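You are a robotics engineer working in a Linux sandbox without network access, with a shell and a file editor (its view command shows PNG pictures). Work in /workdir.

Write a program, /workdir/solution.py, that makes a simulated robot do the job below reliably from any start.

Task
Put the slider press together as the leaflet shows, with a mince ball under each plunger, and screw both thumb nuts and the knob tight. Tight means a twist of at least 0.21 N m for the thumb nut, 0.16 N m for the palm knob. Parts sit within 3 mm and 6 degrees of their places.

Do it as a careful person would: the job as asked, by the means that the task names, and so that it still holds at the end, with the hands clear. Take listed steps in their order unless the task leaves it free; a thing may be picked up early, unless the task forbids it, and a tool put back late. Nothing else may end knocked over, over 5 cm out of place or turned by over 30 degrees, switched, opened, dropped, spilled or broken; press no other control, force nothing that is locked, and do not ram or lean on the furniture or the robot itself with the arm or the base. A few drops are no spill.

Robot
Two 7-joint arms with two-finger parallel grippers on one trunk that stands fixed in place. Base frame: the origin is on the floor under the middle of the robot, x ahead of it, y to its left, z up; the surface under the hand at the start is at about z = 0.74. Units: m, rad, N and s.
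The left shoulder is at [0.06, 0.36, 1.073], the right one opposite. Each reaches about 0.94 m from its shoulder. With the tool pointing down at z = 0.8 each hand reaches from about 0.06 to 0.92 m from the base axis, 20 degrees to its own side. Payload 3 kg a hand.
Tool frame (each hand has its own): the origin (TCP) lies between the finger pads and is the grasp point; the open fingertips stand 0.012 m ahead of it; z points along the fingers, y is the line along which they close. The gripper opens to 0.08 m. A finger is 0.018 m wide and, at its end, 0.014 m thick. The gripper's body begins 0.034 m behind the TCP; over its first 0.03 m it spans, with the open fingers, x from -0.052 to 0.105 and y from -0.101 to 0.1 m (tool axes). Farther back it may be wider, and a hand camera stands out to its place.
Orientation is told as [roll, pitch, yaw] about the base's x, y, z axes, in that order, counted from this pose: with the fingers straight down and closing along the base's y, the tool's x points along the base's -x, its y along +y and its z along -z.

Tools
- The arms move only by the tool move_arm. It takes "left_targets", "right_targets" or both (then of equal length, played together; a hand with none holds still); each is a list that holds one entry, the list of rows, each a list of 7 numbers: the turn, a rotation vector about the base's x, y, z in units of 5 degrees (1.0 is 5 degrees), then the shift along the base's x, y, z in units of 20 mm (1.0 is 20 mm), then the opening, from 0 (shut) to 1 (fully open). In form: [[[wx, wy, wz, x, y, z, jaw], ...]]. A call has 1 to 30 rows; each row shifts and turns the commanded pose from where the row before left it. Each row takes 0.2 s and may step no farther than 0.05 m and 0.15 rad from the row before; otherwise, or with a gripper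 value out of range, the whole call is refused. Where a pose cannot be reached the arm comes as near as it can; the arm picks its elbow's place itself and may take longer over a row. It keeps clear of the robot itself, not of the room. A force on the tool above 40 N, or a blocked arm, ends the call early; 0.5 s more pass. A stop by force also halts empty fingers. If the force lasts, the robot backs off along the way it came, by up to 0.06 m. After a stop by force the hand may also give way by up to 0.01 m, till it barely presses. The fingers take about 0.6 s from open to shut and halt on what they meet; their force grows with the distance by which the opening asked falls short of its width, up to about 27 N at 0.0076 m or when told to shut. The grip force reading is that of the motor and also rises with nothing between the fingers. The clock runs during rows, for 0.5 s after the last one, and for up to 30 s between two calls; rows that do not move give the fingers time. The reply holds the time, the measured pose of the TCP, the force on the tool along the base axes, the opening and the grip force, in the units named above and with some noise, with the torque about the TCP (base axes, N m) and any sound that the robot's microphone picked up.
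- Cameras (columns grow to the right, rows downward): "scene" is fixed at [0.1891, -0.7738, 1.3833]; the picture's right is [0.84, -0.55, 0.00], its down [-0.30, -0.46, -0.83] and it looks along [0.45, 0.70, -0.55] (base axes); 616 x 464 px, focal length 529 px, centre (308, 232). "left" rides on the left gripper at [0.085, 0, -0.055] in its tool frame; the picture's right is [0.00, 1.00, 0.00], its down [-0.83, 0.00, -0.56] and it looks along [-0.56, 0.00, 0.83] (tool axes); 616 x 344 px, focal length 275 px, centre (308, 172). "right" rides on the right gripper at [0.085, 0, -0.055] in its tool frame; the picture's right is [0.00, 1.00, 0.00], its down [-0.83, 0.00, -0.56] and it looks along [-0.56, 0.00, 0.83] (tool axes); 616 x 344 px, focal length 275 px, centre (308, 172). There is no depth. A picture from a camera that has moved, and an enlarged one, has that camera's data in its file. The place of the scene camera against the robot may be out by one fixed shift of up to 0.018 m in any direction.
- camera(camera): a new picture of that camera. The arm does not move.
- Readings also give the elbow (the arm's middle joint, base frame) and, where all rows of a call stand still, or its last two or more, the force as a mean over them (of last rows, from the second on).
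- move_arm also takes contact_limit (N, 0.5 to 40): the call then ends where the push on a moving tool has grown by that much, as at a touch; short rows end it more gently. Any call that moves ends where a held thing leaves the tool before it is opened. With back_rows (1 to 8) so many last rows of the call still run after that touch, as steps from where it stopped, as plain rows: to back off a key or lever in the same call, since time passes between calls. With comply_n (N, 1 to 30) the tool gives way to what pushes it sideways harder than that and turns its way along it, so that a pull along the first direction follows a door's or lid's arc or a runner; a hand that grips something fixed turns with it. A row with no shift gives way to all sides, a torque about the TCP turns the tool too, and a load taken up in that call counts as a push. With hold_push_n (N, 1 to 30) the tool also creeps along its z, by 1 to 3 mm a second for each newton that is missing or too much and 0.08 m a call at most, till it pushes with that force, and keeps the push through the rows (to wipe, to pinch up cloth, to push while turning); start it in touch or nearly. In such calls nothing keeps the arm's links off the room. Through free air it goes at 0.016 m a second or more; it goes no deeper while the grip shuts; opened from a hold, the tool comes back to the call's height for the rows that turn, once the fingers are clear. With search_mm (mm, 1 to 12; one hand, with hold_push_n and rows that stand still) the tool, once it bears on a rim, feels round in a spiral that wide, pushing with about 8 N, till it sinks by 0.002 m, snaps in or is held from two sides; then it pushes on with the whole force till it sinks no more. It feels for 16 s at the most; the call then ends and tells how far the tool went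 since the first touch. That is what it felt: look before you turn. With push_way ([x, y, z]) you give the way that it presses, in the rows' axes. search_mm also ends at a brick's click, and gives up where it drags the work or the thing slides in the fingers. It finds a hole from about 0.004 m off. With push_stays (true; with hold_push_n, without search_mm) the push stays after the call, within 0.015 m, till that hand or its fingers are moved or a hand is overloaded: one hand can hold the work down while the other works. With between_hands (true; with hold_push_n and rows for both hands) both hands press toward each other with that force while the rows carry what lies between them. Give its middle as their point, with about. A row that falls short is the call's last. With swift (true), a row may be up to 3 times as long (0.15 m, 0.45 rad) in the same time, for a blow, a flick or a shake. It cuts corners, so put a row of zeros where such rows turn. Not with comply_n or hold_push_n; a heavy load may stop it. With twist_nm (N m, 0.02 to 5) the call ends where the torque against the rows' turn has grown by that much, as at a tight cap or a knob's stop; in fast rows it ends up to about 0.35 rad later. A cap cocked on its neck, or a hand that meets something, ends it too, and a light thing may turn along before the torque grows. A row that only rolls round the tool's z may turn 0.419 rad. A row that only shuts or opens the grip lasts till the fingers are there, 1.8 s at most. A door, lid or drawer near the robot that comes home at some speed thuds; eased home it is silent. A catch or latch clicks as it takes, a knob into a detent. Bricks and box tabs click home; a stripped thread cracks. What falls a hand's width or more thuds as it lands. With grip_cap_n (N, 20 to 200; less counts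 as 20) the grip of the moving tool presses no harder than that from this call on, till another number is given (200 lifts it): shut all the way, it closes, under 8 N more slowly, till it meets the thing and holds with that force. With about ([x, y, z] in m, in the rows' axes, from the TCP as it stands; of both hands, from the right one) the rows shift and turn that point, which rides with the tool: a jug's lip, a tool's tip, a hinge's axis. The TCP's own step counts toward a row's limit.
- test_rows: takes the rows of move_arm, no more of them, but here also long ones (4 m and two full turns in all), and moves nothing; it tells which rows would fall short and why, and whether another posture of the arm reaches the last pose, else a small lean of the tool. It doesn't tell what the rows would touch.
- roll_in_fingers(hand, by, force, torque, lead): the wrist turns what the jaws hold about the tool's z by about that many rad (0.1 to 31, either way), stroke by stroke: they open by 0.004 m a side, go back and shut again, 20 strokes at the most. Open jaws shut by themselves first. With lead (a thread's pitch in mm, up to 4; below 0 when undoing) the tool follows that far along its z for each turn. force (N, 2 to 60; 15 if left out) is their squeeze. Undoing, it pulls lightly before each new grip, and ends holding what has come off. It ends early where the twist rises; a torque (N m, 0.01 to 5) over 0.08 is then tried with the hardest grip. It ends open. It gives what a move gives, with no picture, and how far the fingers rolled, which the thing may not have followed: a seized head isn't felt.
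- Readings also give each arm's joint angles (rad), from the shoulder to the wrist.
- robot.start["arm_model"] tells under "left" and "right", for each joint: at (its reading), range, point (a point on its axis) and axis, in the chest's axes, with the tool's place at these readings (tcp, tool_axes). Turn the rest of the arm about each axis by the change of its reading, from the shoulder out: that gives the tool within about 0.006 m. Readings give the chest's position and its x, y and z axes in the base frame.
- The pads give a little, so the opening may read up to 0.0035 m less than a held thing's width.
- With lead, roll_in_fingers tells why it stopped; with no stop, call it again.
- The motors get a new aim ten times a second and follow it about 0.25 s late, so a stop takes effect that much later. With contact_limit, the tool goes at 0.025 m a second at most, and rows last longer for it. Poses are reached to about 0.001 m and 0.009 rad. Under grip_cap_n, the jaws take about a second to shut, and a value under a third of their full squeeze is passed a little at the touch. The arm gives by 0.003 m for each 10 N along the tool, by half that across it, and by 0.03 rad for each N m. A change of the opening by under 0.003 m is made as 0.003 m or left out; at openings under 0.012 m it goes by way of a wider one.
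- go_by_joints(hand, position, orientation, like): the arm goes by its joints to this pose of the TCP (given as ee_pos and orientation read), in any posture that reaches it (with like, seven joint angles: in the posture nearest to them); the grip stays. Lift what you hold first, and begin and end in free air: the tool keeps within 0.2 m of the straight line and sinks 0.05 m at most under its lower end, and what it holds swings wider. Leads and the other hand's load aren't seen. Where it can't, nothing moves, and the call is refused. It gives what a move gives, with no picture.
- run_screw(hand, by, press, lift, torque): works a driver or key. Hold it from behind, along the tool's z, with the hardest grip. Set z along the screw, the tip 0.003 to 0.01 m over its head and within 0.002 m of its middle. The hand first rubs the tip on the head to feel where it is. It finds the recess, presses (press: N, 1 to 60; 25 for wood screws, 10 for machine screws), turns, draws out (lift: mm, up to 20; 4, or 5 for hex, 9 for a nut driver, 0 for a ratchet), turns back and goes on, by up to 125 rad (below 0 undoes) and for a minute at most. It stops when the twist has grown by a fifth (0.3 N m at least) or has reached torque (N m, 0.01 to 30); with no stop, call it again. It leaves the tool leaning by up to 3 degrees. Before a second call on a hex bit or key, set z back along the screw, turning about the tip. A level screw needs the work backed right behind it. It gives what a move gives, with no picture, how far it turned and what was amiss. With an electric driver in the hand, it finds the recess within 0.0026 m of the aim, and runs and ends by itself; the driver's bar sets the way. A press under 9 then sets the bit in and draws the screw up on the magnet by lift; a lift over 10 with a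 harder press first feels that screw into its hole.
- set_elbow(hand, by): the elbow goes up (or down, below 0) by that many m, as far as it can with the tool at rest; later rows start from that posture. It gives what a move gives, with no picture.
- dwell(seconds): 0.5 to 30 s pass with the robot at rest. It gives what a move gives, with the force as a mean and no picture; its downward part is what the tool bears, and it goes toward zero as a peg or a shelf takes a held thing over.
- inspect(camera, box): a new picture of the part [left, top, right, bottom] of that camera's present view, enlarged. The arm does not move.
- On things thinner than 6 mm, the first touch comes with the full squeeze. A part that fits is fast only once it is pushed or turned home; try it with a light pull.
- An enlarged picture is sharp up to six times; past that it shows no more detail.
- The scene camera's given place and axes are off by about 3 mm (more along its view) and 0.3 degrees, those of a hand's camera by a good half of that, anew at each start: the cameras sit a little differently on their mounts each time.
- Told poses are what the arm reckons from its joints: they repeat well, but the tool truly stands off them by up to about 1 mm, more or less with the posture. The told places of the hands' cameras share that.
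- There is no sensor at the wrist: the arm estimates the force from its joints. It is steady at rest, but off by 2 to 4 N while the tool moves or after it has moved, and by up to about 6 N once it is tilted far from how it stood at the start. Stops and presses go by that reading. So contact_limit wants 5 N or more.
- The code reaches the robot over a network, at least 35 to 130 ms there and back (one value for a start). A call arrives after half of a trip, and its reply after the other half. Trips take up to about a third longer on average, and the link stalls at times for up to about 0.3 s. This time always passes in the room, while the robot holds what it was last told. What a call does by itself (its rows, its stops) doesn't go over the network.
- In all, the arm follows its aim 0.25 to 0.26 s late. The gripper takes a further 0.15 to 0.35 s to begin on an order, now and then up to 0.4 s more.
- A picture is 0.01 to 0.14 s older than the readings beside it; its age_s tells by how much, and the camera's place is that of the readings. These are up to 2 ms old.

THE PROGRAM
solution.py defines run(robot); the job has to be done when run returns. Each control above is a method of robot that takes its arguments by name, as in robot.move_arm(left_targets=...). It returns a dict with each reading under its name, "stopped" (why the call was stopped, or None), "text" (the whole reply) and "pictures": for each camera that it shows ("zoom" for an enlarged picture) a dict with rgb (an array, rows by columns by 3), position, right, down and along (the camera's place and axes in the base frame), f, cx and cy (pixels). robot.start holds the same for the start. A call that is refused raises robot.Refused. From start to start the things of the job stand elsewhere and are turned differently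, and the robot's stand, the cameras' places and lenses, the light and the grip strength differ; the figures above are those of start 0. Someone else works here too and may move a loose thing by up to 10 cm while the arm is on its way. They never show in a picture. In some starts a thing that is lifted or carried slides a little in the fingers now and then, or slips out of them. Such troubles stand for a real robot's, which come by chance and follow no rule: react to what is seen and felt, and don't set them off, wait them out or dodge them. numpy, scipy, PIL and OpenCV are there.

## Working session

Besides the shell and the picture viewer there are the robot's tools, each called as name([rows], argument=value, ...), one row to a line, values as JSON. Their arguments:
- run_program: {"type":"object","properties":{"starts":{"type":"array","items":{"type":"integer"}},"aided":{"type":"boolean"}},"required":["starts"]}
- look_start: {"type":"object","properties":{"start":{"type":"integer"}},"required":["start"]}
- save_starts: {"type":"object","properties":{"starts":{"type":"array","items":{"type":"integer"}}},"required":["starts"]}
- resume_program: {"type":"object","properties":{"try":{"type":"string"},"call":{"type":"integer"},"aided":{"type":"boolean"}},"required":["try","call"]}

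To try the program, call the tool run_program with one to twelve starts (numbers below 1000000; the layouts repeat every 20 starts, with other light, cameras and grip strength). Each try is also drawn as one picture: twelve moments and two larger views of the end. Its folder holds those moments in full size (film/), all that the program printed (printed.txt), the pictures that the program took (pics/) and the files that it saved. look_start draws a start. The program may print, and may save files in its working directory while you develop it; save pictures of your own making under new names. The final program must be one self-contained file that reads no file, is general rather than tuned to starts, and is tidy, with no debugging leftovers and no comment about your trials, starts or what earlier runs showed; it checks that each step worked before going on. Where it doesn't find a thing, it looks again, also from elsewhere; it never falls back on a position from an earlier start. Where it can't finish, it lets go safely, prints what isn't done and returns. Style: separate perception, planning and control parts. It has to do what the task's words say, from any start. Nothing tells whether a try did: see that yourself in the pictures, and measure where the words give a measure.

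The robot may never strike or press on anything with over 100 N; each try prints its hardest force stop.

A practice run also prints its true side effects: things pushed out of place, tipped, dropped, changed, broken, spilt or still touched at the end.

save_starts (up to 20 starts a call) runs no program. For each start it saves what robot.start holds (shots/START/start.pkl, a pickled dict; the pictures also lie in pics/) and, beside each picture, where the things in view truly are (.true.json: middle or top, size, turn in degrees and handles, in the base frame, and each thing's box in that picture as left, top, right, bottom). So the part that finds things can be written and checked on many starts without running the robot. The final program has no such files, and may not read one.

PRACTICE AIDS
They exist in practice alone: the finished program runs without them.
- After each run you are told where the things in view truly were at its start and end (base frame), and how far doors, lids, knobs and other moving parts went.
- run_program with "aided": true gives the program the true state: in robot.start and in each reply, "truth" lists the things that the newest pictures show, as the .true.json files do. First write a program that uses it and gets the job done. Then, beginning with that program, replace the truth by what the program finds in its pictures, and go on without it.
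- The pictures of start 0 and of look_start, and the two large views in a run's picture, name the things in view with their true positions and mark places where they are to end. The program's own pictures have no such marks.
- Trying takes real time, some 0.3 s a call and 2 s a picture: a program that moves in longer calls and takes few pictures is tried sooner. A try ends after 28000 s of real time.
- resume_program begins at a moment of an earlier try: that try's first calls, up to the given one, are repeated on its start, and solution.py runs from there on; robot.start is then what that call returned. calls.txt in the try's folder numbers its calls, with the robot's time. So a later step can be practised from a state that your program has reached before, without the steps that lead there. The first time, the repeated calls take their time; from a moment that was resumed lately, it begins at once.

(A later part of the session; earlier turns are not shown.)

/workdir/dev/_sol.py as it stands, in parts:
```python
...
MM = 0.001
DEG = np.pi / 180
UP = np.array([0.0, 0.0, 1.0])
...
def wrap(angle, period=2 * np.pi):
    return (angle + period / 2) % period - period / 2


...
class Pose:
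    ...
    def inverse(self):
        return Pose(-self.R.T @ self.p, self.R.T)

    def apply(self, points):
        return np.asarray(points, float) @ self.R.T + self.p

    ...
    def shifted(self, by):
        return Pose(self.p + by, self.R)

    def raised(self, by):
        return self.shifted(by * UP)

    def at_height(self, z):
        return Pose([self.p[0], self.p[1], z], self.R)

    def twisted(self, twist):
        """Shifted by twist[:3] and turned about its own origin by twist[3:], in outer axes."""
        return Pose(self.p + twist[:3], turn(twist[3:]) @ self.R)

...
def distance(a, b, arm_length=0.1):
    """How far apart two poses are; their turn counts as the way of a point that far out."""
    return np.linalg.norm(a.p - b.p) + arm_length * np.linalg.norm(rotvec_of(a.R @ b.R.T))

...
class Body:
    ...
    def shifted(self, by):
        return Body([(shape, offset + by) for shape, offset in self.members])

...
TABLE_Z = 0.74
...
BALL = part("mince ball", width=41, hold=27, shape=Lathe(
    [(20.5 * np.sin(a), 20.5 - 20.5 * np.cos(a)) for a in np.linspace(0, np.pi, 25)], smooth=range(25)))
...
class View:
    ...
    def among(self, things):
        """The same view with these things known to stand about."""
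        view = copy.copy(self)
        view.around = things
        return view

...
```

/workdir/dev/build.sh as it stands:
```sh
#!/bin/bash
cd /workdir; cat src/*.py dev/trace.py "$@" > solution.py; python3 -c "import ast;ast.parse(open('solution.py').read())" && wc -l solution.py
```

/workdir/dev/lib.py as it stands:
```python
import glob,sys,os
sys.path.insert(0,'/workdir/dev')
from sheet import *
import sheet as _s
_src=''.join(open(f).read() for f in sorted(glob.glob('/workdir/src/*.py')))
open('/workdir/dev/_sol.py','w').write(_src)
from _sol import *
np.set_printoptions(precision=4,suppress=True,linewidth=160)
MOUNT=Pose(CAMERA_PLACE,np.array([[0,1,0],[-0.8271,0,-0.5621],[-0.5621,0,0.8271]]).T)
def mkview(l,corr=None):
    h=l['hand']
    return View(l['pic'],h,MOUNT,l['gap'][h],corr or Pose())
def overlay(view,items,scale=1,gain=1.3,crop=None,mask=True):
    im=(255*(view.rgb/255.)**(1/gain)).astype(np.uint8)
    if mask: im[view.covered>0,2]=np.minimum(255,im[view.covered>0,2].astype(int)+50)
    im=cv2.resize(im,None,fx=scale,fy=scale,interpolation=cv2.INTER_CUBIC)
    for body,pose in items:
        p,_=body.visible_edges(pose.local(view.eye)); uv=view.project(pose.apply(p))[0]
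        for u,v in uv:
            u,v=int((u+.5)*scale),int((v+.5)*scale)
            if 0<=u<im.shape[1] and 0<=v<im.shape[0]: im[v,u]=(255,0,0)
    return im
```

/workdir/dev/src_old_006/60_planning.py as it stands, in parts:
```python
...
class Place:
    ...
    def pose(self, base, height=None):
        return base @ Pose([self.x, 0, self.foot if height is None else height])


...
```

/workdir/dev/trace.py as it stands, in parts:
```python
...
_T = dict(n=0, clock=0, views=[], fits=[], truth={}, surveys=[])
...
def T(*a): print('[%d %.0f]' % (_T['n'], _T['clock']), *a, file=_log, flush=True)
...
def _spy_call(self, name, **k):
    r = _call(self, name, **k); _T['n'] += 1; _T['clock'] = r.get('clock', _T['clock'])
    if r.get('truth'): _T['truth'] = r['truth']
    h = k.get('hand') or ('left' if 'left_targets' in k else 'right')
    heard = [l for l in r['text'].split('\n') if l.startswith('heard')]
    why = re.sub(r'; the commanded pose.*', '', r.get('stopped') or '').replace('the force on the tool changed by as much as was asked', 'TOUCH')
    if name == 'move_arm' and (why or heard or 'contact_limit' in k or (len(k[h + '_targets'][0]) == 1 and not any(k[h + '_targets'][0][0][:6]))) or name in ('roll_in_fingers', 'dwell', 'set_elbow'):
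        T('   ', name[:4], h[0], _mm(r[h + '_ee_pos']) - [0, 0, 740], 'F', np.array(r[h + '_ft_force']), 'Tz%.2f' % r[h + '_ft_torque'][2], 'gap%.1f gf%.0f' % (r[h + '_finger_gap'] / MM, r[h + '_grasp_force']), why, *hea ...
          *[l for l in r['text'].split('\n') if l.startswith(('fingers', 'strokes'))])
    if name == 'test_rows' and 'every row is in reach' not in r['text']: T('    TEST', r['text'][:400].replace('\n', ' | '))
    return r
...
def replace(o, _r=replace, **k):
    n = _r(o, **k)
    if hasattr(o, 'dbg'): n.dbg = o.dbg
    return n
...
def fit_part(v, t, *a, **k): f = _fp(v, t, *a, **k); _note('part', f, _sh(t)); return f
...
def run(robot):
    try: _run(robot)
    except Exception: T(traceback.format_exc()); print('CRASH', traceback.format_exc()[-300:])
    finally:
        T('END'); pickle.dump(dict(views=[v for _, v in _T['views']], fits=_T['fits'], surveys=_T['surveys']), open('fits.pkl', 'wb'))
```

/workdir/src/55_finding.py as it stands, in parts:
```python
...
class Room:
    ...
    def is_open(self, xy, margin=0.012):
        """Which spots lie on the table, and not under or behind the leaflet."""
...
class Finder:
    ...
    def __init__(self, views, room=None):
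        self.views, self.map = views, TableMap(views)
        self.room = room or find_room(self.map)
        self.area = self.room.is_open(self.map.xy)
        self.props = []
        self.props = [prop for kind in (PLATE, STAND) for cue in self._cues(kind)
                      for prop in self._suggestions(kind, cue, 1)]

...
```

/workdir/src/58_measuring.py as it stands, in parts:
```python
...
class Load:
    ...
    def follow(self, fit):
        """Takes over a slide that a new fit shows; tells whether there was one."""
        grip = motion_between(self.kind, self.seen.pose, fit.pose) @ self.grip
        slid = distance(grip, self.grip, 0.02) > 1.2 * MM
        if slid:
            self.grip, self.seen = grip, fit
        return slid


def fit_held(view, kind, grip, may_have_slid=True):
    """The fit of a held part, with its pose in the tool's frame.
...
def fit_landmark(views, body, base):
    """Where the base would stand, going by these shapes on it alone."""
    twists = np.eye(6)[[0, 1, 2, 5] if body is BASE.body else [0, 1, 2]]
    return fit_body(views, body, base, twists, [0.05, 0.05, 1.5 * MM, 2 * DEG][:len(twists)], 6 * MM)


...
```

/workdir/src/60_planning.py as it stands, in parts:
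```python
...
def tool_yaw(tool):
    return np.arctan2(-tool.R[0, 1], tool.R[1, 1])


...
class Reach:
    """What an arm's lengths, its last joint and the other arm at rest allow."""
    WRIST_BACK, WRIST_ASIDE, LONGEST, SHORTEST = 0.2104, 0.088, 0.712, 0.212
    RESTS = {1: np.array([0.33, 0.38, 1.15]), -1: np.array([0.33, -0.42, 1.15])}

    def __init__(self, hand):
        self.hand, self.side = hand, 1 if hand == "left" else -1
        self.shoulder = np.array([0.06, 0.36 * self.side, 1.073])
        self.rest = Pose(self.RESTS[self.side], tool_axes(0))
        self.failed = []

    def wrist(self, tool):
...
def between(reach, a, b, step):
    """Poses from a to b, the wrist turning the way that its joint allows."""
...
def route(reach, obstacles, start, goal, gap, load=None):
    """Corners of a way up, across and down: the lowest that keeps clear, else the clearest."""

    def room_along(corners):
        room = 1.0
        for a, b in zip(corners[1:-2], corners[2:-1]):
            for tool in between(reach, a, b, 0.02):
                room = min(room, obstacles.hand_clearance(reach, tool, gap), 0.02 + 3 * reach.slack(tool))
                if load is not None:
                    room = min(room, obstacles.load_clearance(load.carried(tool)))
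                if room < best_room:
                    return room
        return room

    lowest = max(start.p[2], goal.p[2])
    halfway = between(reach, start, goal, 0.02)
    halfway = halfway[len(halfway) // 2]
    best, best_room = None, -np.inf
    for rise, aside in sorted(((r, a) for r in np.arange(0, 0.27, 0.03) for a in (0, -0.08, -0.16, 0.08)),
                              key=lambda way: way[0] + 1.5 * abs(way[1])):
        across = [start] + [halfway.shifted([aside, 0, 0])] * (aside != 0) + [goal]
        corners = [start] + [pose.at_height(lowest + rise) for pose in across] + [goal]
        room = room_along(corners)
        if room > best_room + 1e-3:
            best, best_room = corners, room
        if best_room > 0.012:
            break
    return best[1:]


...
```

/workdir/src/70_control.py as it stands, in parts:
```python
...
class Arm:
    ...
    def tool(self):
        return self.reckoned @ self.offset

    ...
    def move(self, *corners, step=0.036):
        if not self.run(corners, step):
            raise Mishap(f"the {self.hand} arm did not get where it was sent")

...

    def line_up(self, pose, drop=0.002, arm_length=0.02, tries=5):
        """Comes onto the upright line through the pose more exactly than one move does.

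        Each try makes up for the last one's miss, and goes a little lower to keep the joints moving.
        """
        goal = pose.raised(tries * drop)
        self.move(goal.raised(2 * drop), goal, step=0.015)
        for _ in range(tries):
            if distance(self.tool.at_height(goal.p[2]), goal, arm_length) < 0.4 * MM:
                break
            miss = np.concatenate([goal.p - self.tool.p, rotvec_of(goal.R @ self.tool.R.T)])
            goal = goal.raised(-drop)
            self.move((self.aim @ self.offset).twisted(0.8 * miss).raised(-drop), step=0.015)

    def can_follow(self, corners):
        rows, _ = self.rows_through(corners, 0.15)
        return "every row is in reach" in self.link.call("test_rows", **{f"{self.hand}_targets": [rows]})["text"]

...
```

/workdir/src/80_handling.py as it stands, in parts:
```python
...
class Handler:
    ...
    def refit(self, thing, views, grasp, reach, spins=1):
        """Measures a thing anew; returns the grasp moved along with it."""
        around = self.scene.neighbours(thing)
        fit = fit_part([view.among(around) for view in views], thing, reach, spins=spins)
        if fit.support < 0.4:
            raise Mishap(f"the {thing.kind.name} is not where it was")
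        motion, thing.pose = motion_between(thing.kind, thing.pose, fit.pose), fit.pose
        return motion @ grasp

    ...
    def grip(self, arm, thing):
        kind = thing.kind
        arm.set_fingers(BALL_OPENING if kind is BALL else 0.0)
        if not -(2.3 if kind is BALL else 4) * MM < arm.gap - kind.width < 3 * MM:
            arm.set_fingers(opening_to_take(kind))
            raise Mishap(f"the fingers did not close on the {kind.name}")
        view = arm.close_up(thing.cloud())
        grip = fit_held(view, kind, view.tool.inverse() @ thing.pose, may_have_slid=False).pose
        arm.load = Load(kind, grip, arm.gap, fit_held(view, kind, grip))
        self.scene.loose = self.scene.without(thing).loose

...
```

View /workdir/start0/pics/000_scene.png

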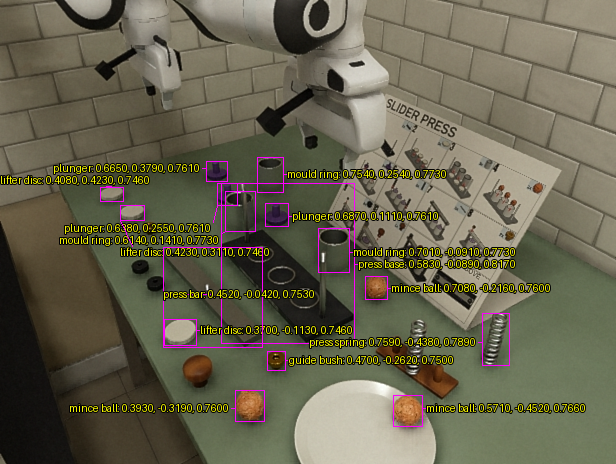

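```bash
cd /workdir && ls runs runs/009_start0 dev v && cat dev/pl1.py && tail -60 runs/009_start0/trace.txt | cut -c1-200
```

```text
dev:
80_old.py
_sol.py
build.sh
col.py
dims1.py
e1.py
e2.py
e3.py
e4.py
e5.py
e6.py
fits.py
lib.py
map.py
pl1.py
scene_0.pkl
scene_1.pkl
scene_10.pkl
scene_11.pkl
scene_2.pkl
scene_3.pkl
scene_4.pkl
scene_5.pkl
scene_6.pkl
scene_7.pkl
scene_8.pkl
scene_9.pkl
sheet.py
src_old_006
sv1.py
sv2.py
t.py
trace.py
xlib.py

runs:
002_start2
003_start0
004_start0
005_start0
005_start1
005_start10
005_start11
005_start2
005_start3
005_start4
005_start5
005_start6
005_start7
005_start8
005_start9
006_start0
007_start0
008_start10
009_start0
010_start0

runs/009_start0:
calls.txt
film
film.png
fits.pkl
pics
printed.txt
solution.py
trace.txt

v:
a.png
b.png
sc0.png
sc1.png
sc2.png
sc3.png
sc4.png
# offline planning test on cached scenes
from lib import *
import time,_sol
def scene_of(s,run='5'):
    fn=f'/workdir/dev/scene_{s}.pkl'
    K={k.name:k for k in list(PARTS)+[PLATE,STAND]}
    if not os.path.exists(fn):
        L=load(f'{run}:{s}')
        F=Finder([mkview(l) for l in L if l['tag']=='survey']); b=F.find(BASE,1)[0]
        C={h:calibrate([mkview(l) for l in L if l['tag']=='calib' and l['hand']==h],BASE.body,b.pose)[0] for h in HANDS}
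        F=Finder([mkview(l,C[l['hand']]) for l in L if l['tag']=='survey'],F.room); b=F.find(BASE,1)[0]; T=find_all(F,PARTS)
        pickle.dump((F.room,b.pose,[(t.kind.name,t.pose) for t in F.props],[(t.kind.name,t.pose) for t in T]),open(fn,'wb'))
    r,b,p,l=pickle.load(open(fn,'rb'))
    return Scene(r,b,[Thing(K[n],q) for n,q in p],[Thing(K[n],q) for n,q in l],[])
if __name__=='__main__':
  for s in eval(sys.argv[1]):
    sc=scene_of(s); R=[Reach(h) for h in HANDS]; steps=leaflet_steps(); t0=time.time(); out=[]; tmax=0
    for step in steps:
        for n in range(10):
            places=[p for p in step if p not in sc.done]
            if not places: break
            t1=time.time()
            P=Planner(sc,R); tag='RESCUE'; mv=P.next_rescue([places]+steps[steps.index(step)+1:]) if n==0 or last=='RESCUE' else None; f=None
            if not mv:
                f=P.next_fitting(places); tag='DETOUR'
                if not f: mv=P.next_detour(places)
            tmax=max(tmax,time.time()-t1); last=tag
            if f:
                w,p=f; tool,room=P.stance(w.reach,p.kind,w.grip,p.pose(sc.base,p.release_height(w.grip)),w.thing)
                pm=[x.merit for x in P.ways_to_take(w.thing) if x.grasp is w.grasp][0]; lean=lean_of(w.grasp)/DEG
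                out.append(f"{p.kind.name.split()[-1][:3]}{w.reach.hand[0].upper()}"+(f"({pm/MM:.0f},{room/MM:.1f})" if pm<.006 or room<(.0015 if p.kind in (BALL,SPRING) else .003) else '')+(f"^{lean:.0f}" if lean>5 else '')); sc.loose.remove(w.thing); sc.done.append(p)
            elif mv:
                w,pose=mv; out.append(f"[{tag} {w.thing.kind.name} {w.reach.hand[0]} {w.thing.pose.p[:2].round(2)}->{pose.p[:2].round(2)} tilt{pose.tilt/DEG:.0f}]"); w.thing.pose=pose
            else: out.append(f'STUCK {places[0].kind.name} {[t.pose.p.round(2) for t in sc.loose if t.kind is places[0].kind]}'); sc.done+=places; sc.loose=[t for t in sc.loose if t.kind is not places[0].kind]; break
    print(s,' '.join(out),'t%.0f/%.1f'%(time.time()-t0,tmax),flush=True)
[313 389]     fit#74 part plunger sup0.74 n391 d [ 0.6 -0.1 -2.1] rot [ 0.2 -0.6  0. ]
[313 389]     SEATED plunger [-0.4 -0.6  2.1] tilt0.6 true-[-1.2  1.5  2. ] tilt0
[313 389] TAKE plunger left [665.6 376.8 740. ] yaw-0 lean0
[316 395]     fit#75 part plunger sup0.70 n441 d [0.9 0.5 0.5] rot [0. 0. 0.]
[318 398]     move l [664.9 379.9  33.6] F [-1.4 -1.2  0.4] Tz-0.27 gap31.7 gf0 
[318 398]     feel short-0.5 drift [ -0.1   0.  -28.5]
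[319 398]     fit#76 part plunger sup0.69 n794 d [-0.2  0.1  0.4] rot [0. 0. 0.]
[320 400]     move l [664.8 379.8  33.6] F [-1.3 -1.3  0.4] Tz-0.26 gap17.9 gf28 
[321 400]     fit#77 held plunger sup0.71 n239 d [0.1 1.1 0.1] rot [-0.1  0.   0. ]
[321 400]     fit#78 held plunger sup0.72 n238 d [ 0.3 -0.1 -0.3] rot [ 0.1 -0.2 -0. ]
[322 401] INSERT plunger -0.08
[327 407]     fit#79 mark  sup0.84 n741 d [1.1 0.9 0.5] rot [0. 0. 0.]
[328 407]     fit#80 held plunger sup0.71 n237 d [-0.1 -0.1  0.1] rot [ 0.1 -0.1 -0. ]
[334 412]     lineup 6 [-0.8 -0.2 -0.1] [ 0.2 -0.   0.1] yaw-60
[335 414]     move l [582.2  -7.9 104.6] F [-0.6 -1.7 -0.7] Tz0.04 gap17.9 gf27 
[335 414]     feel short0.6 drift [  0.3   0.1 -14.8]
[336 415]     move l [582.2  -7.9 104.6] F [-0.3 -1.4 -0.5] Tz0.04 gap25.9 gf0 
[338 417]     fit#81 part plunger sup0.75 n396 d [-0.3 -0.6 -2.5] rot [-0.2 -0.4  0. ]
[338 417]     SEATED plunger [ 0.5 -0.5  2.5] tilt0.4 true-[-0.9  0.   2.4] tilt0
[338 417] TAKE plunger right [688.  109.2 740. ] yaw52 lean0
[339 423]     elbow out [-148.   406.  1320.9] 0.061
[340 424]     set_ l [329.7 380.3 411.2] F [-1.   0.2 -0.5] Tz-0.19 gap25.9 gf0 
[341 424]     TEST right hand would fall short: row 7, 8, 9 (row 7: the arm is stretched; short by 0.038 m and 0.052 rad; another posture of the arm reaches the last pose)
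[341 424] MISHAP the right arm cannot follow its way
[348 433]     elbow out [ -43.1  389.  1382. ] 0.030
[360 444]     elbow out [-151.   397.1 1319.9] 0.054
[361 445]     set_ l [327.9 382.6 410.4] F [ 1.2 -1.3 -0.2] Tz-0.14 gap79.4 gf0 
[361 445] SURVEY base [582.1 -89.  740. ] -89.8 missing {} []
[361 445] TAKE plunger right [687.8 109.6 740. ] yaw7 lean0
[362 445]     TEST right hand would fall short: row 7, 8, 9 (row 7: the arm is stretched; short by 0.038 m and 0.0 rad; another posture of the arm reaches the last pose)
[362 445] MISHAP the right arm cannot follow its way
[369 464]     elbow out [ -80.9  408.1 1364.1] 0.042
[370 465]     set_ l [359.1 371.2 350.7] F [ 0.7 -1.4 -0.4] Tz-0.13 gap79.4 gf0 
[382 476]     elbow out [-152.2  389.9 1320. ] 0.044
[383 477]     set_ l [326.7 380.4 410.2] F [ 0.3 -0.7  0. ] Tz-0.15 gap79.4 gf0 
[383 477]     elbow out [-144.1 -353.  1327.9] 0.039
[384 478]     set_ r [ 329.8 -420.5  410.5] F [ 1.7  0.2 -0.1] Tz-0.12 gap79.7 gf0 
[384 478] SURVEY base [582.4 -89.4 740. ] -89.7 missing {} []
[384 478] TAKE plunger right [687.7 109.  740. ] yaw82 lean0
[385 478]     TEST right hand would fall short: row 7, 8, 9 (row 7: the arm is stretched; short by 0.037 m and 0.087 rad; another posture of the arm reaches the last pose)
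[385 478] MISHAP the right arm cannot follow its way
[392 497]     elbow out [-104.   392.9 1354.2] 0.034
[395 500]     elbow out [-104.  -372.  1355.1] 0.040
[396 501]     set_ r [ 334.9 -419.   350.5] F [ 0.2  0.  -0.8] Tz0.04 gap79.7 gf0 
[405 509]     elbow out [-144.   378.  1327.2] 0.033
[405 509]     elbow out [-146.  -366.  1325.9] 0.052
[406 510]     set_ r [ 331.2 -420.   409.7] F [-1.1  0.  -0.5] Tz-0.01 gap79.7 gf0 
[406 510] SURVEY base [582.1 -89.3 740. ] -89.7 missing {} []
[406 510] TAKE plunger right [688.  109.1 740. ] yaw-22 lean0
[407 510]     TEST right hand would fall short: row 7, 8, 9 (row 7: the arm is stretched; short by 0.038 m and 0.017 rad; another posture of the arm reaches the last pose)
[407 510] MISHAP the right arm cannot follow its way
[417 532]     elbow out [ -41.3 -388.1 1382.1] 0.042
[418 532]     set_ r [ 397.9 -436.   351.9] F [1.5 0.2 0. ] Tz-0.07 gap79.7 gf0 
[427 541]     elbow out [-147.9 -377.8 1324. ] 0.064
[428 542]     set_ r [ 329.4 -422.7  409.9] F [1.3 1.5 0.1] Tz0.05 gap79.7 gf0 
[428 542] SURVEY base [582.  -89.1 740. ] -89.9 missing {} []
[428 542] TAKE plunger right [688.1 109.3 740. ] yaw112 lean0
[429 542]     TEST right hand would fall short: row 7, 8, 9 (row 7: the arm is stretched; short by 0.038 m and 0.122 rad; another posture of the arm reaches the last pose)
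[429 542] MISHAP the right arm cannot follow its way
[429 542] END
```

```bash
cd /workdir && python3 - <<'EOF'
import re
def sub(fn, a, b, cnt=1):
    s=open(fn).read(); assert a in s, (fn,a); open(fn,'w').write(s.replace(a,b,cnt))
sub('src/60_planning.py','''    lowest = max(start.p[2], goal.p[2])
    halfway = between(reach, start, goal, 0.02)
    halfway = halfway[len(halfway) // 2]
    best, best_room = None, -np.inf
    for rise, aside in sorted(((r, a) for r in np.arange(0, 0.27, 0.03) for a in (0, -0.08, -0.16, 0.08)),
                              key=lambda way: way[0] + 1.5 * abs(way[1])):
        across = [start] + [halfway.shifted([aside, 0, 0])] * (aside != 0) + [goal]
        corners = [start] + [pose.at_height(lowest + rise) for pose in across] + [goal]
''','''    heights = np.arange(min(start.p[2], goal.p[2], TABLE_Z + 0.3), TABLE_Z + 0.44, 0.025)
    halfway = between(reach, start, goal, 0.02)
    halfway = halfway[len(halfway) // 2]
    best, best_room = None, -np.inf
    for height, aside in sorted(((h, a) for h in heights for a in (0, -0.08, -0.16, 0.08)),
                                key=lambda way: way[0] + 1.5 * abs(way[1])):
        across = [start] + [halfway.shifted([aside, 0, 0])] * (aside != 0) + [goal]
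        corners = [start] + [pose.at_height(max(pose.p[2], height)) for pose in across] + [goal]
''')
sub('src/60_planning.py','RESTS = {1: np.array([0.33, 0.38, 1.15]), -1: np.array([0.33, -0.42, 1.15])}','RESTS = {1: np.array([0.42, 0.38, 1.10]), -1: np.array([0.38, -0.50, 1.10])}')
s=open('src/70_control.py').read()
a=s.index('    def line_up('); b=s.index('    def can_follow')
s=s[:a]+'''    def line_up(self, pose, drop=0.002, arm_length=0.0, tries=4):
        """Comes onto the upright line through the pose more exactly than one move does.

        Each try makes up for half of the last one's miss, and goes a little lower to keep the
        joints moving. A miss in yaw counts as the way of a point arm_length out.
        """
        self.move(pose.raised((tries + 2) * drop), pose.raised(tries * drop), step=0.015)
        for _ in range(tries):
            aside, turned = (pose.p - self.tool.p)[:2], wrap(tool_yaw(pose) - tool_yaw(self.tool))
            if np.hypot(np.linalg.norm(aside), arm_length * turned) < 0.5 * MM:
                break
            step = np.array([*aside / 2, -drop, 0, 0, turned / 2 * (arm_length > 0)])
            self.move((self.aim @ self.offset).twisted(step), step=0.015)

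'''+s[b:]
open('src/70_control.py','w').write(s)
sub('src/58_measuring.py','slid = distance(grip, self.grip, 0.02) > 1.2 * MM','slid = distance(grip, self.grip, 0.02) > (3 if self.kind is BALL else 1.2) * MM')
sub('src/58_measuring.py','[0.05, 0.05, 1.5 * MM, 2 * DEG]','[0.05, 0.05, 0.5 * MM, 2 * DEG]')
sub('src/80_handling.py','''        grip = fit_held(view, kind, view.tool.inverse() @ thing.pose, may_have_slid=False).pose
''','''        grip = view.tool.inverse() @ thing.pose
        grip = grip.shifted([0, -grip.apply(kind.height / 2 * UP)[1], 0]) if kind is BALL else fit_held(
            view, kind, grip, may_have_slid=False).pose
''')
sub('src/80_handling.py','''        fit = fit_part([view.among(around) for view in views], thing, reach, spins=spins)
''','''        lift = (0.2 if thing.kind is BALL else 1.2) * MM
        fit = fit_part([view.among(around) for view in views], thing, reach, lift, spins)
''')
sub('dev/trace.py',"    h = k.get('hand')","    if 'left_elbow' in r: _T['ey'] = max(_T.get('ey', 0), r['left_elbow'][1])\n    h = k.get('hand')")
sub('dev/trace.py',"T('END');","T('END elbow', _T.get('ey'));")
EOF
dev/build.sh && cd dev && timeout 550 python3 pl1.py "range(0,12)"
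```

```text
2041 solution.py
0 disL disL disR [RESCUE press bar l [ 0.45 -0.04]->[0.45 0.29] tilt0] rinL rinL rinR balR balR balR pluL pluL pluR sprR sprR barL busL busR nutL nutR knoR t13/2.5
1 disL disL disR(6,5.3) [RESCUE press bar l [ 0.43 -0.14]->[0.43 0.19] tilt0] rinL rinL rinR balR balR balR pluL pluL^15 pluR sprR [DETOUR spring r [ 0.64 -0.36]->[ 0.71 -0.52] tilt90] sprR(6,7.6)^45 barL busL busR nutL nutR knoR^15 t23/5.3
2 disL disR disL rinL rinR rinL balR balR balR pluL pluR pluL sprR sprR barL(2,9.9)^30 busR(7,2.7)^15 busL nutR nutL knoR t14/2.1
3 disL disL disL [RESCUE press bar l [ 0.52 -0.08]->[0.53 0.15] tilt0] rinL rinL rinL balR balR balR pluL pluR^15 pluL sprR sprR barL busR busL nutR nutR knoR t22/3.2
4 disL disL disR(2,3.6)^30 [RESCUE press bar l [ 0.52 -0.13]->[0.59 0.13] tilt0] rinL rinL rinR balR balR balR pluL pluL pluR sprR sprR^15 barL busL busR nutR nutR knoR t13/2.8
5 disL disL disL rinL rinL rinR balR balR balR pluL pluL pluL sprR sprR barR(5,13.4) busL busR nutL nutR knoR t12/1.9
6 disL disL disL [RESCUE press bar l [0.48 0.03]->[0.43 0.19] tilt0] rinL rinL rinL balR balL(4,9.4) balR pluL pluL pluL sprL sprR barL busL busL nutL nutR knoL t15/3.1
7 disL^15 disL disL [RESCUE press bar l [ 0.47 -0.06]->[0.45 0.01] tilt0] rinL rinR rinL balR balR balR pluL pluR pluL sprR sprR(3,7.5)^44 barR busR busL nutL nutL knoR t12/3.5
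8 disL disL disL rinL rinL rinR balR^15 balR balR pluL pluL pluR sprR sprR barR(5,13.2) busL busR nutL nutR knoR t11/1.4
9 disL disL disL^15 [RESCUE press bar l [ 0.4  -0.05]->[0.37 0.05] tilt0] rinL rinL rinR balR^15 balR balR pluL pluL^15 pluL sprL sprR barL busL busR nutL nutR STUCK palm knob [array([ 1.  , -0.7 ,  0.74])] t16/2.0
10 disL^30 disR disL [RESCUE press bar l [ 0.36 -0.12]->[0.39 0.07] tilt0] rinL rinR rinL balR^30 balR balR pluL pluR pluL sprR sprR barR busR busL nutR^15 nutL knoR t13/2.3
11 disL disL disL [RESCUE press bar l [ 0.43 -0.12]->[0.41 0.19] tilt0] rinL rinL rinR balR^15 balR balR pluL pluL pluL^15 sprR sprR barL busL busR nutR nutR knoR^15 t11/1.6
```

```bash
cd /workdir && python3 - <<'EOF'
def sub(fn, a, b, cnt=1):
    s=open(fn).read(); assert a in s, (fn,a); open(fn,'w').write(s.replace(a,b,cnt))
sub('src/55_finding.py','''        self.area = self.room.is_open(self.map.xy)
''','''        self.area = self.room.is_open(self.map.xy) & (np.linalg.norm(self.map.xy, axis=-1) < 0.98)
''')
EOF
dev/build.sh
```

```text
2041 solution.py
```

run_program(starts=[0,1,2,12], aided=true)

```text
start 0: the program ran to its end; ended at 1081 s after 882 calls; force stops 1, the hardest at 46 N; side effects: none; picture: runs/011_start0/film.png
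truly, at the start (base frame, m): press base middle [0.583, -0.089, 0.817], turned -89.0 degrees; lifter disc middle [0.37, -0.113, 0.746], turned -137.0 degrees; mould ring middle [0.701, -0.091, 0.773], turned 113.0 degrees; mince ball middle [0.393, -0.319, 0.76], turned -161.0 degrees; plunger middle [0.638, 0.255, 0.761], turned -70.0 degrees; lifter disc middle [0.408, 0.423, 0.746], turned 173.0 degrees; mould ring middle [0.614, 0.141, 0.773], turned -178.0 degrees; mince ball middle [0.571, -0.452, 0.766], turned -55.0 degrees; plunger middle [0.687, 0.111, 0.761], turned 86.0 degrees; lifter disc middle [0.423, 0.311, 0.746], turned 36.0 degrees; mould ring middle [0.754, 0.254, 0.773], turned -163.0 degrees; mince ball middle [0.708, -0.216, 0.76], turned 104.0 degrees; plunger middle [0.665, 0.379, 0.761], turned -107.0 degrees; press bar middle [0.452, -0.042, 0.753], turned -86.0 degrees; press spring middle [0.759, -0.438, 0.789], turned -14.0 degrees; guide bush middle [0.47, -0.262, 0.75], turned -72.0 degrees
truly, at the end (base frame, m): press base middle [0.583, -0.081, 0.817], turned -89.0 degrees; mould ring middle [0.583, -0.161, 0.791], turned 150.0 degrees; plunger middle [0.582, -0.08, 0.831], turned -103.0 degrees; mould ring middle [0.582, -0.001, 0.791], turned 175.0 degrees; plunger middle [0.577, -0.155, 0.831], turned 80.0 degrees; mould ring middle [0.582, -0.081, 0.791], turned 170.0 degrees; plunger middle [0.582, -0.001, 0.831], turned -166.0 degrees; press bar middle [0.629, -0.098, 0.817], turned -111.0 degrees; press spring middle [0.581, 0.055, 0.807], turned 32.0 degrees; guide bush middle [0.59, -0.291, 0.75], turned -38.0 degrees; press spring middle [0.582, -0.217, 0.807], turned -171.0 degrees; guide bush middle [0.581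, 0.055, 0.866], turned -51.0 degrees; thumb nut middle [0.378, 0.028, 0.748], turned 57.0 degrees; thumb nut middle [0.371, 0.095, 0.748], turned 147.0 degrees; palm knob middle [0.356, -0.225, 0.761], turned 67.0 degrees; mince plate middle [0.503, -0.443, 0.747], turned 91.0 degrees
Looking again: the mince ball is not where it was.
Looking again: the guide bush does not go into its place.
Looking again: the left arm did not get where it was sent.
Looking again: the place for the guide bush is not where it was.
Looking again: the guide bush does not go into its place.
Looking again: the right arm did not get where it was sent.
Looking again: the right arm did not get where it was sent.
Looking again: the guide bush does not go into its place.
Looking again: the guide bush does not go into its place.
Not fitted: 1 x guide bush, 2 x thumb nut, 1 x palm knob

start 1: the program ran to its end; ended at 1116 s after 865 calls; force stops 0; side effects: none; picture: runs/011_start1/film.png
truly, at the start (base frame, m): press base middle [0.519, -0.141, 0.817], turned -89.0 degrees; lifter disc middle [0.53, 0.074, 0.746], turned -71.0 degrees; mould ring middle [0.801, 0.086, 0.773], turned -6.0 degrees; mince ball middle [0.705, -0.432, 0.76], turned -102.0 degrees; plunger middle [0.309, 0.212, 0.761], turned 18.0 degrees; lifter disc middle [0.421, 0.15, 0.746], turned 80.0 degrees; mould ring middle [0.614, 0.094, 0.773], turned -82.0 degrees; mince ball middle [0.501, -0.438, 0.765], turned -18.0 degrees; plunger middle [0.639, -0.028, 0.761], turned -96.0 degrees; lifter disc middle [0.423, 0.298, 0.746], turned 117.0 degrees; mould ring middle [0.524, 0.317, 0.773], turned -96.0 degrees; mince ball middle [0.683, -0.196, 0.76], turned -106.0 degrees;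 plunger middle [0.522, 0.198, 0.761], turned -123.0 degrees; press bar middle [0.425, -0.143, 0.753], turned -89.0 degrees; press spring middle [0.64, -0.578, 0.789], turned 152.0 degrees; guide bush middle [0.363, -0.148, 0.75], turned -77.0 degrees
truly, at the end (base frame, m): press base middle [0.519, -0.141, 0.817], turned -89.0 degrees; mould ring middle [0.519, -0.142, 0.791], turned -27.0 degrees; plunger middle [0.517, -0.06, 0.831], turned -132.0 degrees; mould ring middle [0.52, -0.221, 0.791], turned -60.0 degrees; plunger middle [0.52, -0.221, 0.831], turned -88.0 degrees; mould ring middle [0.517, -0.061, 0.791], turned -147.0 degrees; plunger middle [0.519, -0.143, 0.831], turned -144.0 degrees; press bar middle [0.518, -0.144, 0.869], turned -89.0 degrees; press spring middle [0.516, -0.008, 0.807], turned -144.0 degrees; guide bush middle [0.363, -0.148, 0.75], turned -77.0 degrees; press spring middle [0.521, -0.277, 0.807], turned -31.0 degrees; guide bush middle [0.509, 0.071, 0.75], turned -96.0 degrees; thumb nut middle [0.407, 0.047, 0.748], turned 176.0 degrees; thumb nut middle [0.342, 0.047, 0.748], turned -122.0 degrees; palm knob middle [0.298, -0.316, 0.761], turned 10.0 degrees; mince plate middle [0.468, -0.455, 0.747], turned 84.0 degrees
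Looking again: the left arm did not get where it was sent.
Looking again: the spring does not go into its place.
Looking again: the left arm did not get where it was sent.
Looking again: the guide bush does not go into its place.
Looking again: the guide bush does not go into its place.
Looking again: the base was not found.
Looking again: the guide bush does not go into its place.
Not fitted: 2 x guide bush, 2 x thumb nut, 1 x palm knob

start 2: the program ran to its end; ended at 343 s after 238 calls; force stops 0; side effects: sp disc0 is still touched; picture: runs/011_start2/film.png
truly, at the start (base frame, m): press base middle [0.552, -0.137, 0.817], turned -101.0 degrees; lifter disc middle [0.272, 0.101, 0.746], turned 102.0 degrees; mould ring middle [0.59, 0.075, 0.773], turned 90.0 degrees; mince ball middle [0.523, -0.342, 0.76], turned 3.0 degrees; plunger middle [0.682, -0.103, 0.761], turned 103.0 degrees; mould ring middle [0.754, 0.186, 0.773], turned 89.0 degrees; mince ball middle [0.683, -0.336, 0.76], turned 160.0 degrees; plunger middle [0.636, 0.152, 0.761], turned -90.0 degrees; lifter disc middle [0.371, 0.209, 0.746], turned 178.0 degrees; mould ring middle [0.465, 0.143, 0.773], turned -37.0 degrees; mince ball middle [0.491, -0.607, 0.76], turned 122.0 degrees; plunger middle [0.52, 0.375, 0.761], turned 52.0 degrees; press bar middle [0.388, -0.183, 0.753], turned -89.0 degrees; press spring middle [0.708, -0.462, 0.789], turned -41.0 degrees; guide bush middle [0.314, -0.307, 0.75], turned 42.0 degrees; press spring middle [0.686, -0.26, 0.789], turned -49.0 degrees
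truly, at the end (base frame, m): press base middle [0.552, -0.137, 0.817], turned -101.0 degrees; lifter disc middle [0.549, -0.137, 0.79], turned 70.0 degrees; mould ring middle [0.59, 0.075, 0.773], turned 90.0 degrees; plunger middle [0.682, -0.103, 0.761], turned 103.0 degrees; lifter disc middle [0.551, -0.136, 0.764], turned 79.0 degrees; mould ring middle [0.754, 0.186, 0.773], turned 89.0 degrees; mince ball middle [0.683, -0.336, 0.76], turned 160.0 degrees; plunger middle [0.636, 0.152, 0.761], turned -90.0 degrees; lifter disc middle [0.371, 0.209, 0.746], turned 178.0 degrees; mould ring middle [0.465, 0.143, 0.773], turned -37.0 degrees; plunger middle [0.52, 0.375, 0.761], turned 52.0 degrees; press bar middle [0.388, -0.183, 0.753], turned -89.0 degrees; press spring middle [0.708, -0.462, 0.789], turned -41.0 degrees; guide bush middle [0.314, -0.307, 0.75], turned 42.0 degrees; press spring middle [0.686, -0.26, 0.789], turned -49.0 degrees; guide bush middle [0.694, 0.008, 0.75], turned 97.0 degrees
Looking again: the left arm did not get where it was sent.
Looking again: the place for the lifter disc is not where it was.
Looking again: the lifter disc is not where it was.
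Looking again: the place for the lifter disc is not where it was.
Looking again: the right arm did not get where it was sent.
The hands are not at rest: the right arm did not get where it was sent.
Not fitted: 3 x lifter disc, 3 x mould ring, 3 x mince ball, 3 x plunger, 2 x spring, 1 x press bar, 2 x guide bush, 2 x thumb nut, 1 x palm knob

start 12: the program ran to its end; ended at 375 s after 282 calls; force stops 0; side effects: none; picture: runs/011_start12/film.png
truly, at the start (base frame, m): press base middle [0.565, -0.057, 0.817], turned -90.0 degrees; lifter disc middle [0.375, 0.309, 0.746], turned -63.0 degrees; mould ring middle [0.712, -0.025, 0.773], turned 63.0 degrees; mince ball middle [0.684, -0.115, 0.76], turned -119.0 degrees; plunger middle [0.529, 0.455, 0.761], turned 86.0 degrees; lifter disc middle [0.634, 0.195, 0.746], turned 134.0 degrees; mould ring middle [0.608, 0.307, 0.773], turned -166.0 degrees; mince ball middle [0.479, -0.395, 0.766], turned -114.0 degrees; plunger middle [0.407, 0.173, 0.761], turned -154.0 degrees; lifter disc middle [0.458, 0.369, 0.746], turned -80.0 degrees; mould ring middle [0.777, 0.454, 0.773], turned -44.0 degrees; mince ball middle [0.661, -0.47, 0.76], turned -125.0 degrees; plunger middle [0.475, 0.286, 0.761], turned -1.0 degrees; press bar middle [0.47, -0.05, 0.753], turned -90.0 degrees; press spring middle [0.746, -0.358, 0.789], turned 92.0 degrees; guide bush middle [0.378, -0.139, 0.75], turned 88.0 degrees
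truly, at the end (base frame, m): press base middle [0.565, -0.057, 0.817], turned -90.0 degrees; lifter disc middle [0.566, -0.138, 0.764], turned -108.0 degrees; mould ring middle [0.565, -0.137, 0.791], turned 93.0 degrees; mince ball middle [0.684, -0.115, 0.76], turned -119.0 degrees; plunger middle [0.529, 0.455, 0.761], turned 86.0 degrees; lifter disc middle [0.565, 0.023, 0.764], turned 112.0 degrees; mould ring middle [0.565, -0.056, 0.791], turned 165.0 degrees; mince ball middle [0.479, -0.395, 0.766], turned -114.0 degrees; plunger middle [0.407, 0.173, 0.761], turned -154.0 degrees; lifter disc middle [0.565, -0.056, 0.764], turned -102.0 degrees; mould ring middle [0.638, 0.187, 0.783], turned -29.0 degrees; mince ball middle [0.661, -0.47, 0.76], turned -125.0 degrees; plunger middle [0.475, 0.286, 0.761], turned -1.0 degrees; press bar middle [0.672, 0.189, 0.753], turned 0.0 degrees; press spring middle [0.746, -0.358, 0.789], turned 92.0 degrees; guide bush middle [0.378, -0.139, 0.75], turned 88.0 degrees
Looking again: the left arm did not get where it was sent.
Looking again: no mould ring was found.
Looking again: no mould ring was found.
Looking again: no mould ring was found.
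Looking again: no mould ring was found.
Looking again: no mould ring was found.
Not fitted: 1 x mould ring, 3 x mince ball, 3 x plunger, 2 x spring, 1 x press bar, 2 x guide bush, 2 x thumb nut, 1 x palm knob
```

```bash
cd /workdir; cat > dev/tr.sh <<'EOF'
#!/bin/bash
# usage: tr.sh RUN [before] [max mishaps]  : context before each mishap
grep -B${2:-6} -m${3:-3} MISHAP /workdir/runs/$1/trace.txt | cut -c1-220
EOF
chmod +x dev/tr.sh; for r in 011_start2 011_start12; do echo == $r; dev/tr.sh $r 9 2; done; grep -n "END" runs/011_*/trace.txt
```

```text
== 011_start2
[50 82]     move l [413.2 321.9  17. ] F [ 0.7 -0.2  1.4] Tz0.40 gap51.2 gf35 
[51 82]     fit#2 held disc sup0.68 n192 d [-0.1 -1.  -0.1] rot [ 0.3  0.  -0. ]
[51 82]     fit#3 held disc sup0.60 n197 d [ 0.2  0.  -0.1] rot [ 0.   0.5 -0. ]
[52 83] INSERT disc 0.0
[57 90]     fit#4 mark  sup0.72 n2530 d [ 0.9  0.9 -0.1] rot [ 0.   0.  -0.5]
[58 90]     fit#5 held disc sup0.68 n199 d [-0.3  0.1  1. ] rot [-0.1 -1.   0. ]
[58 90]     SLID [ 0.2 -0.1 17.8] tilt1.2
[59 90]     fit#6 held disc sup0.68 n199 d [-0.1  0.   0.1] rot [ 0. -0.  0.]
[60 91]     move l [ 553.2 -137.3   49. ] F [-0.7 -0.6  0.4] Tz0.35 gap40.9 gf0 stopped in row 3 (left hand): the held thing left the tool
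[60 91] MISHAP the left arm did not get where it was sent
--
[86 139]     fit#7 part disc sup0.76 n342 d [1.7 0.5 2. ] rot [0. 0. 0.]
[88 142]     move r [272.4 100.2  14.1] F [-2.4 -0.3 -0.3] Tz-0.03 gap67.0 gf0 
[88 142]     feel short-0.6 drift [ -0.   -0.6 -22.4]
[89 142]     fit#8 part disc sup0.71 n654 d [-0.   0.1  0.1] rot [0. 0. 0.]
[90 144]     move r [272.3 100.2  14.3] F [-2.1 -0.3 -0.2] Tz-0.02 gap51.2 gf35 
[91 144]     fit#9 held disc sup0.65 n187 d [ 0.  -0.4  0. ] rot [-0.1  0.  -0. ]
[91 144]     fit#10 held disc sup0.72 n190 d [-0.4  0.   0.4] rot [ 0.  -0.8 -0. ]
[92 146] INSERT disc 0.0
[97 150]     fit#11 mark  sup0.33 n2453 d [ 3.4 -2.7  0.4] rot [-0.  -0.  -0.3]
[97 150] MISHAP the place for the lifter disc is not where it was
== 011_start12
[150 196]     fit#35 part ring sup0.70 n475 d [0.6 0.3 1. ] rot [0. 0. 0.]
[152 199]     move l [777.7 454.   57.4] F [-0.5  0.2  3.1] Tz0.08 gap74.1 gf0 
[152 199]     feel short-0.6 drift [ -0.4  -0.8 -29.1]
[153 199]     fit#36 part ring sup0.70 n832 d [-0.1 -0.   0.3] rot [0. 0. 0.]
[154 201]     move l [777.8 454.2  57.8] F [-0.7  1.   3. ] Tz0.08 gap59.6 gf41 
[155 201]     fit#37 held ring sup0.71 n252 d [0.1 0.1 0.1] rot [-0.1  0.  -0. ]
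[155 201]     fit#38 held ring sup0.76 n255 d [-0.3  0.   0.4] rot [0.2 0.2 0. ]
[156 202] INSERT ring -0.08
[158 207]     move l [587.   73.4 226.9] F [-0.5 -0.3  1. ] Tz0.04 gap0.0 gf6 stopped in row 19 (left hand): the held thing left the tool heard: thud
[158 207] MISHAP the left arm did not get where it was sent
--
[194 256]     fit#44 held ring sup0.76 n218 d [-0.3  0.1 -2.3] rot [-0.  -1.6 -0. ]
[194 256]     SLID [-0.6  0.4 56.2] tilt1.5
[195 256]     fit#45 held ring sup0.80 n209 d [ 0.  -0.  -0.1] rot [ 0. -0. -0.]
[196 258]     lineup 1 [-0.2 -0.4  9.7] [ 0.3  0.  -0. ] yaw60
[197 260]     move r [ 567.5 -136.    75.5] F [-0.5 -0.1  1.4] Tz0.06 gap58.9 gf41 stopped in row 6 (right hand): TOUCH
[197 260]     feel short2.2 drift [  0.8  -0.1 -23.5]
[198 262]     move r [ 566.5 -135.8   75.6] F [-0.1 -0.1  1.4] Tz0.04 gap67.9 gf0 
[200 263]     fit#46 part ring sup0.74 n475 d [0.9 0.4 1. ] rot [-0.1  0.6 -0. ]
[200 263]     SEATED ring [ 0.3 -0.6 -1. ] tilt0.6 true-[-1.4 -1.   0.2] tilt0
[200 263] MISHAP no mould ring was found
runs/011_start0/trace.txt:569:[882 1081] END elbow 0.4201
runs/011_start1/trace.txt:575:[865 1116] END elbow 0.4289
runs/011_start12/trace.txt:146:[282 375] END elbow 0.3888
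runs/011_start2/trace.txt:116:[238 343] END elbow 0.427
```

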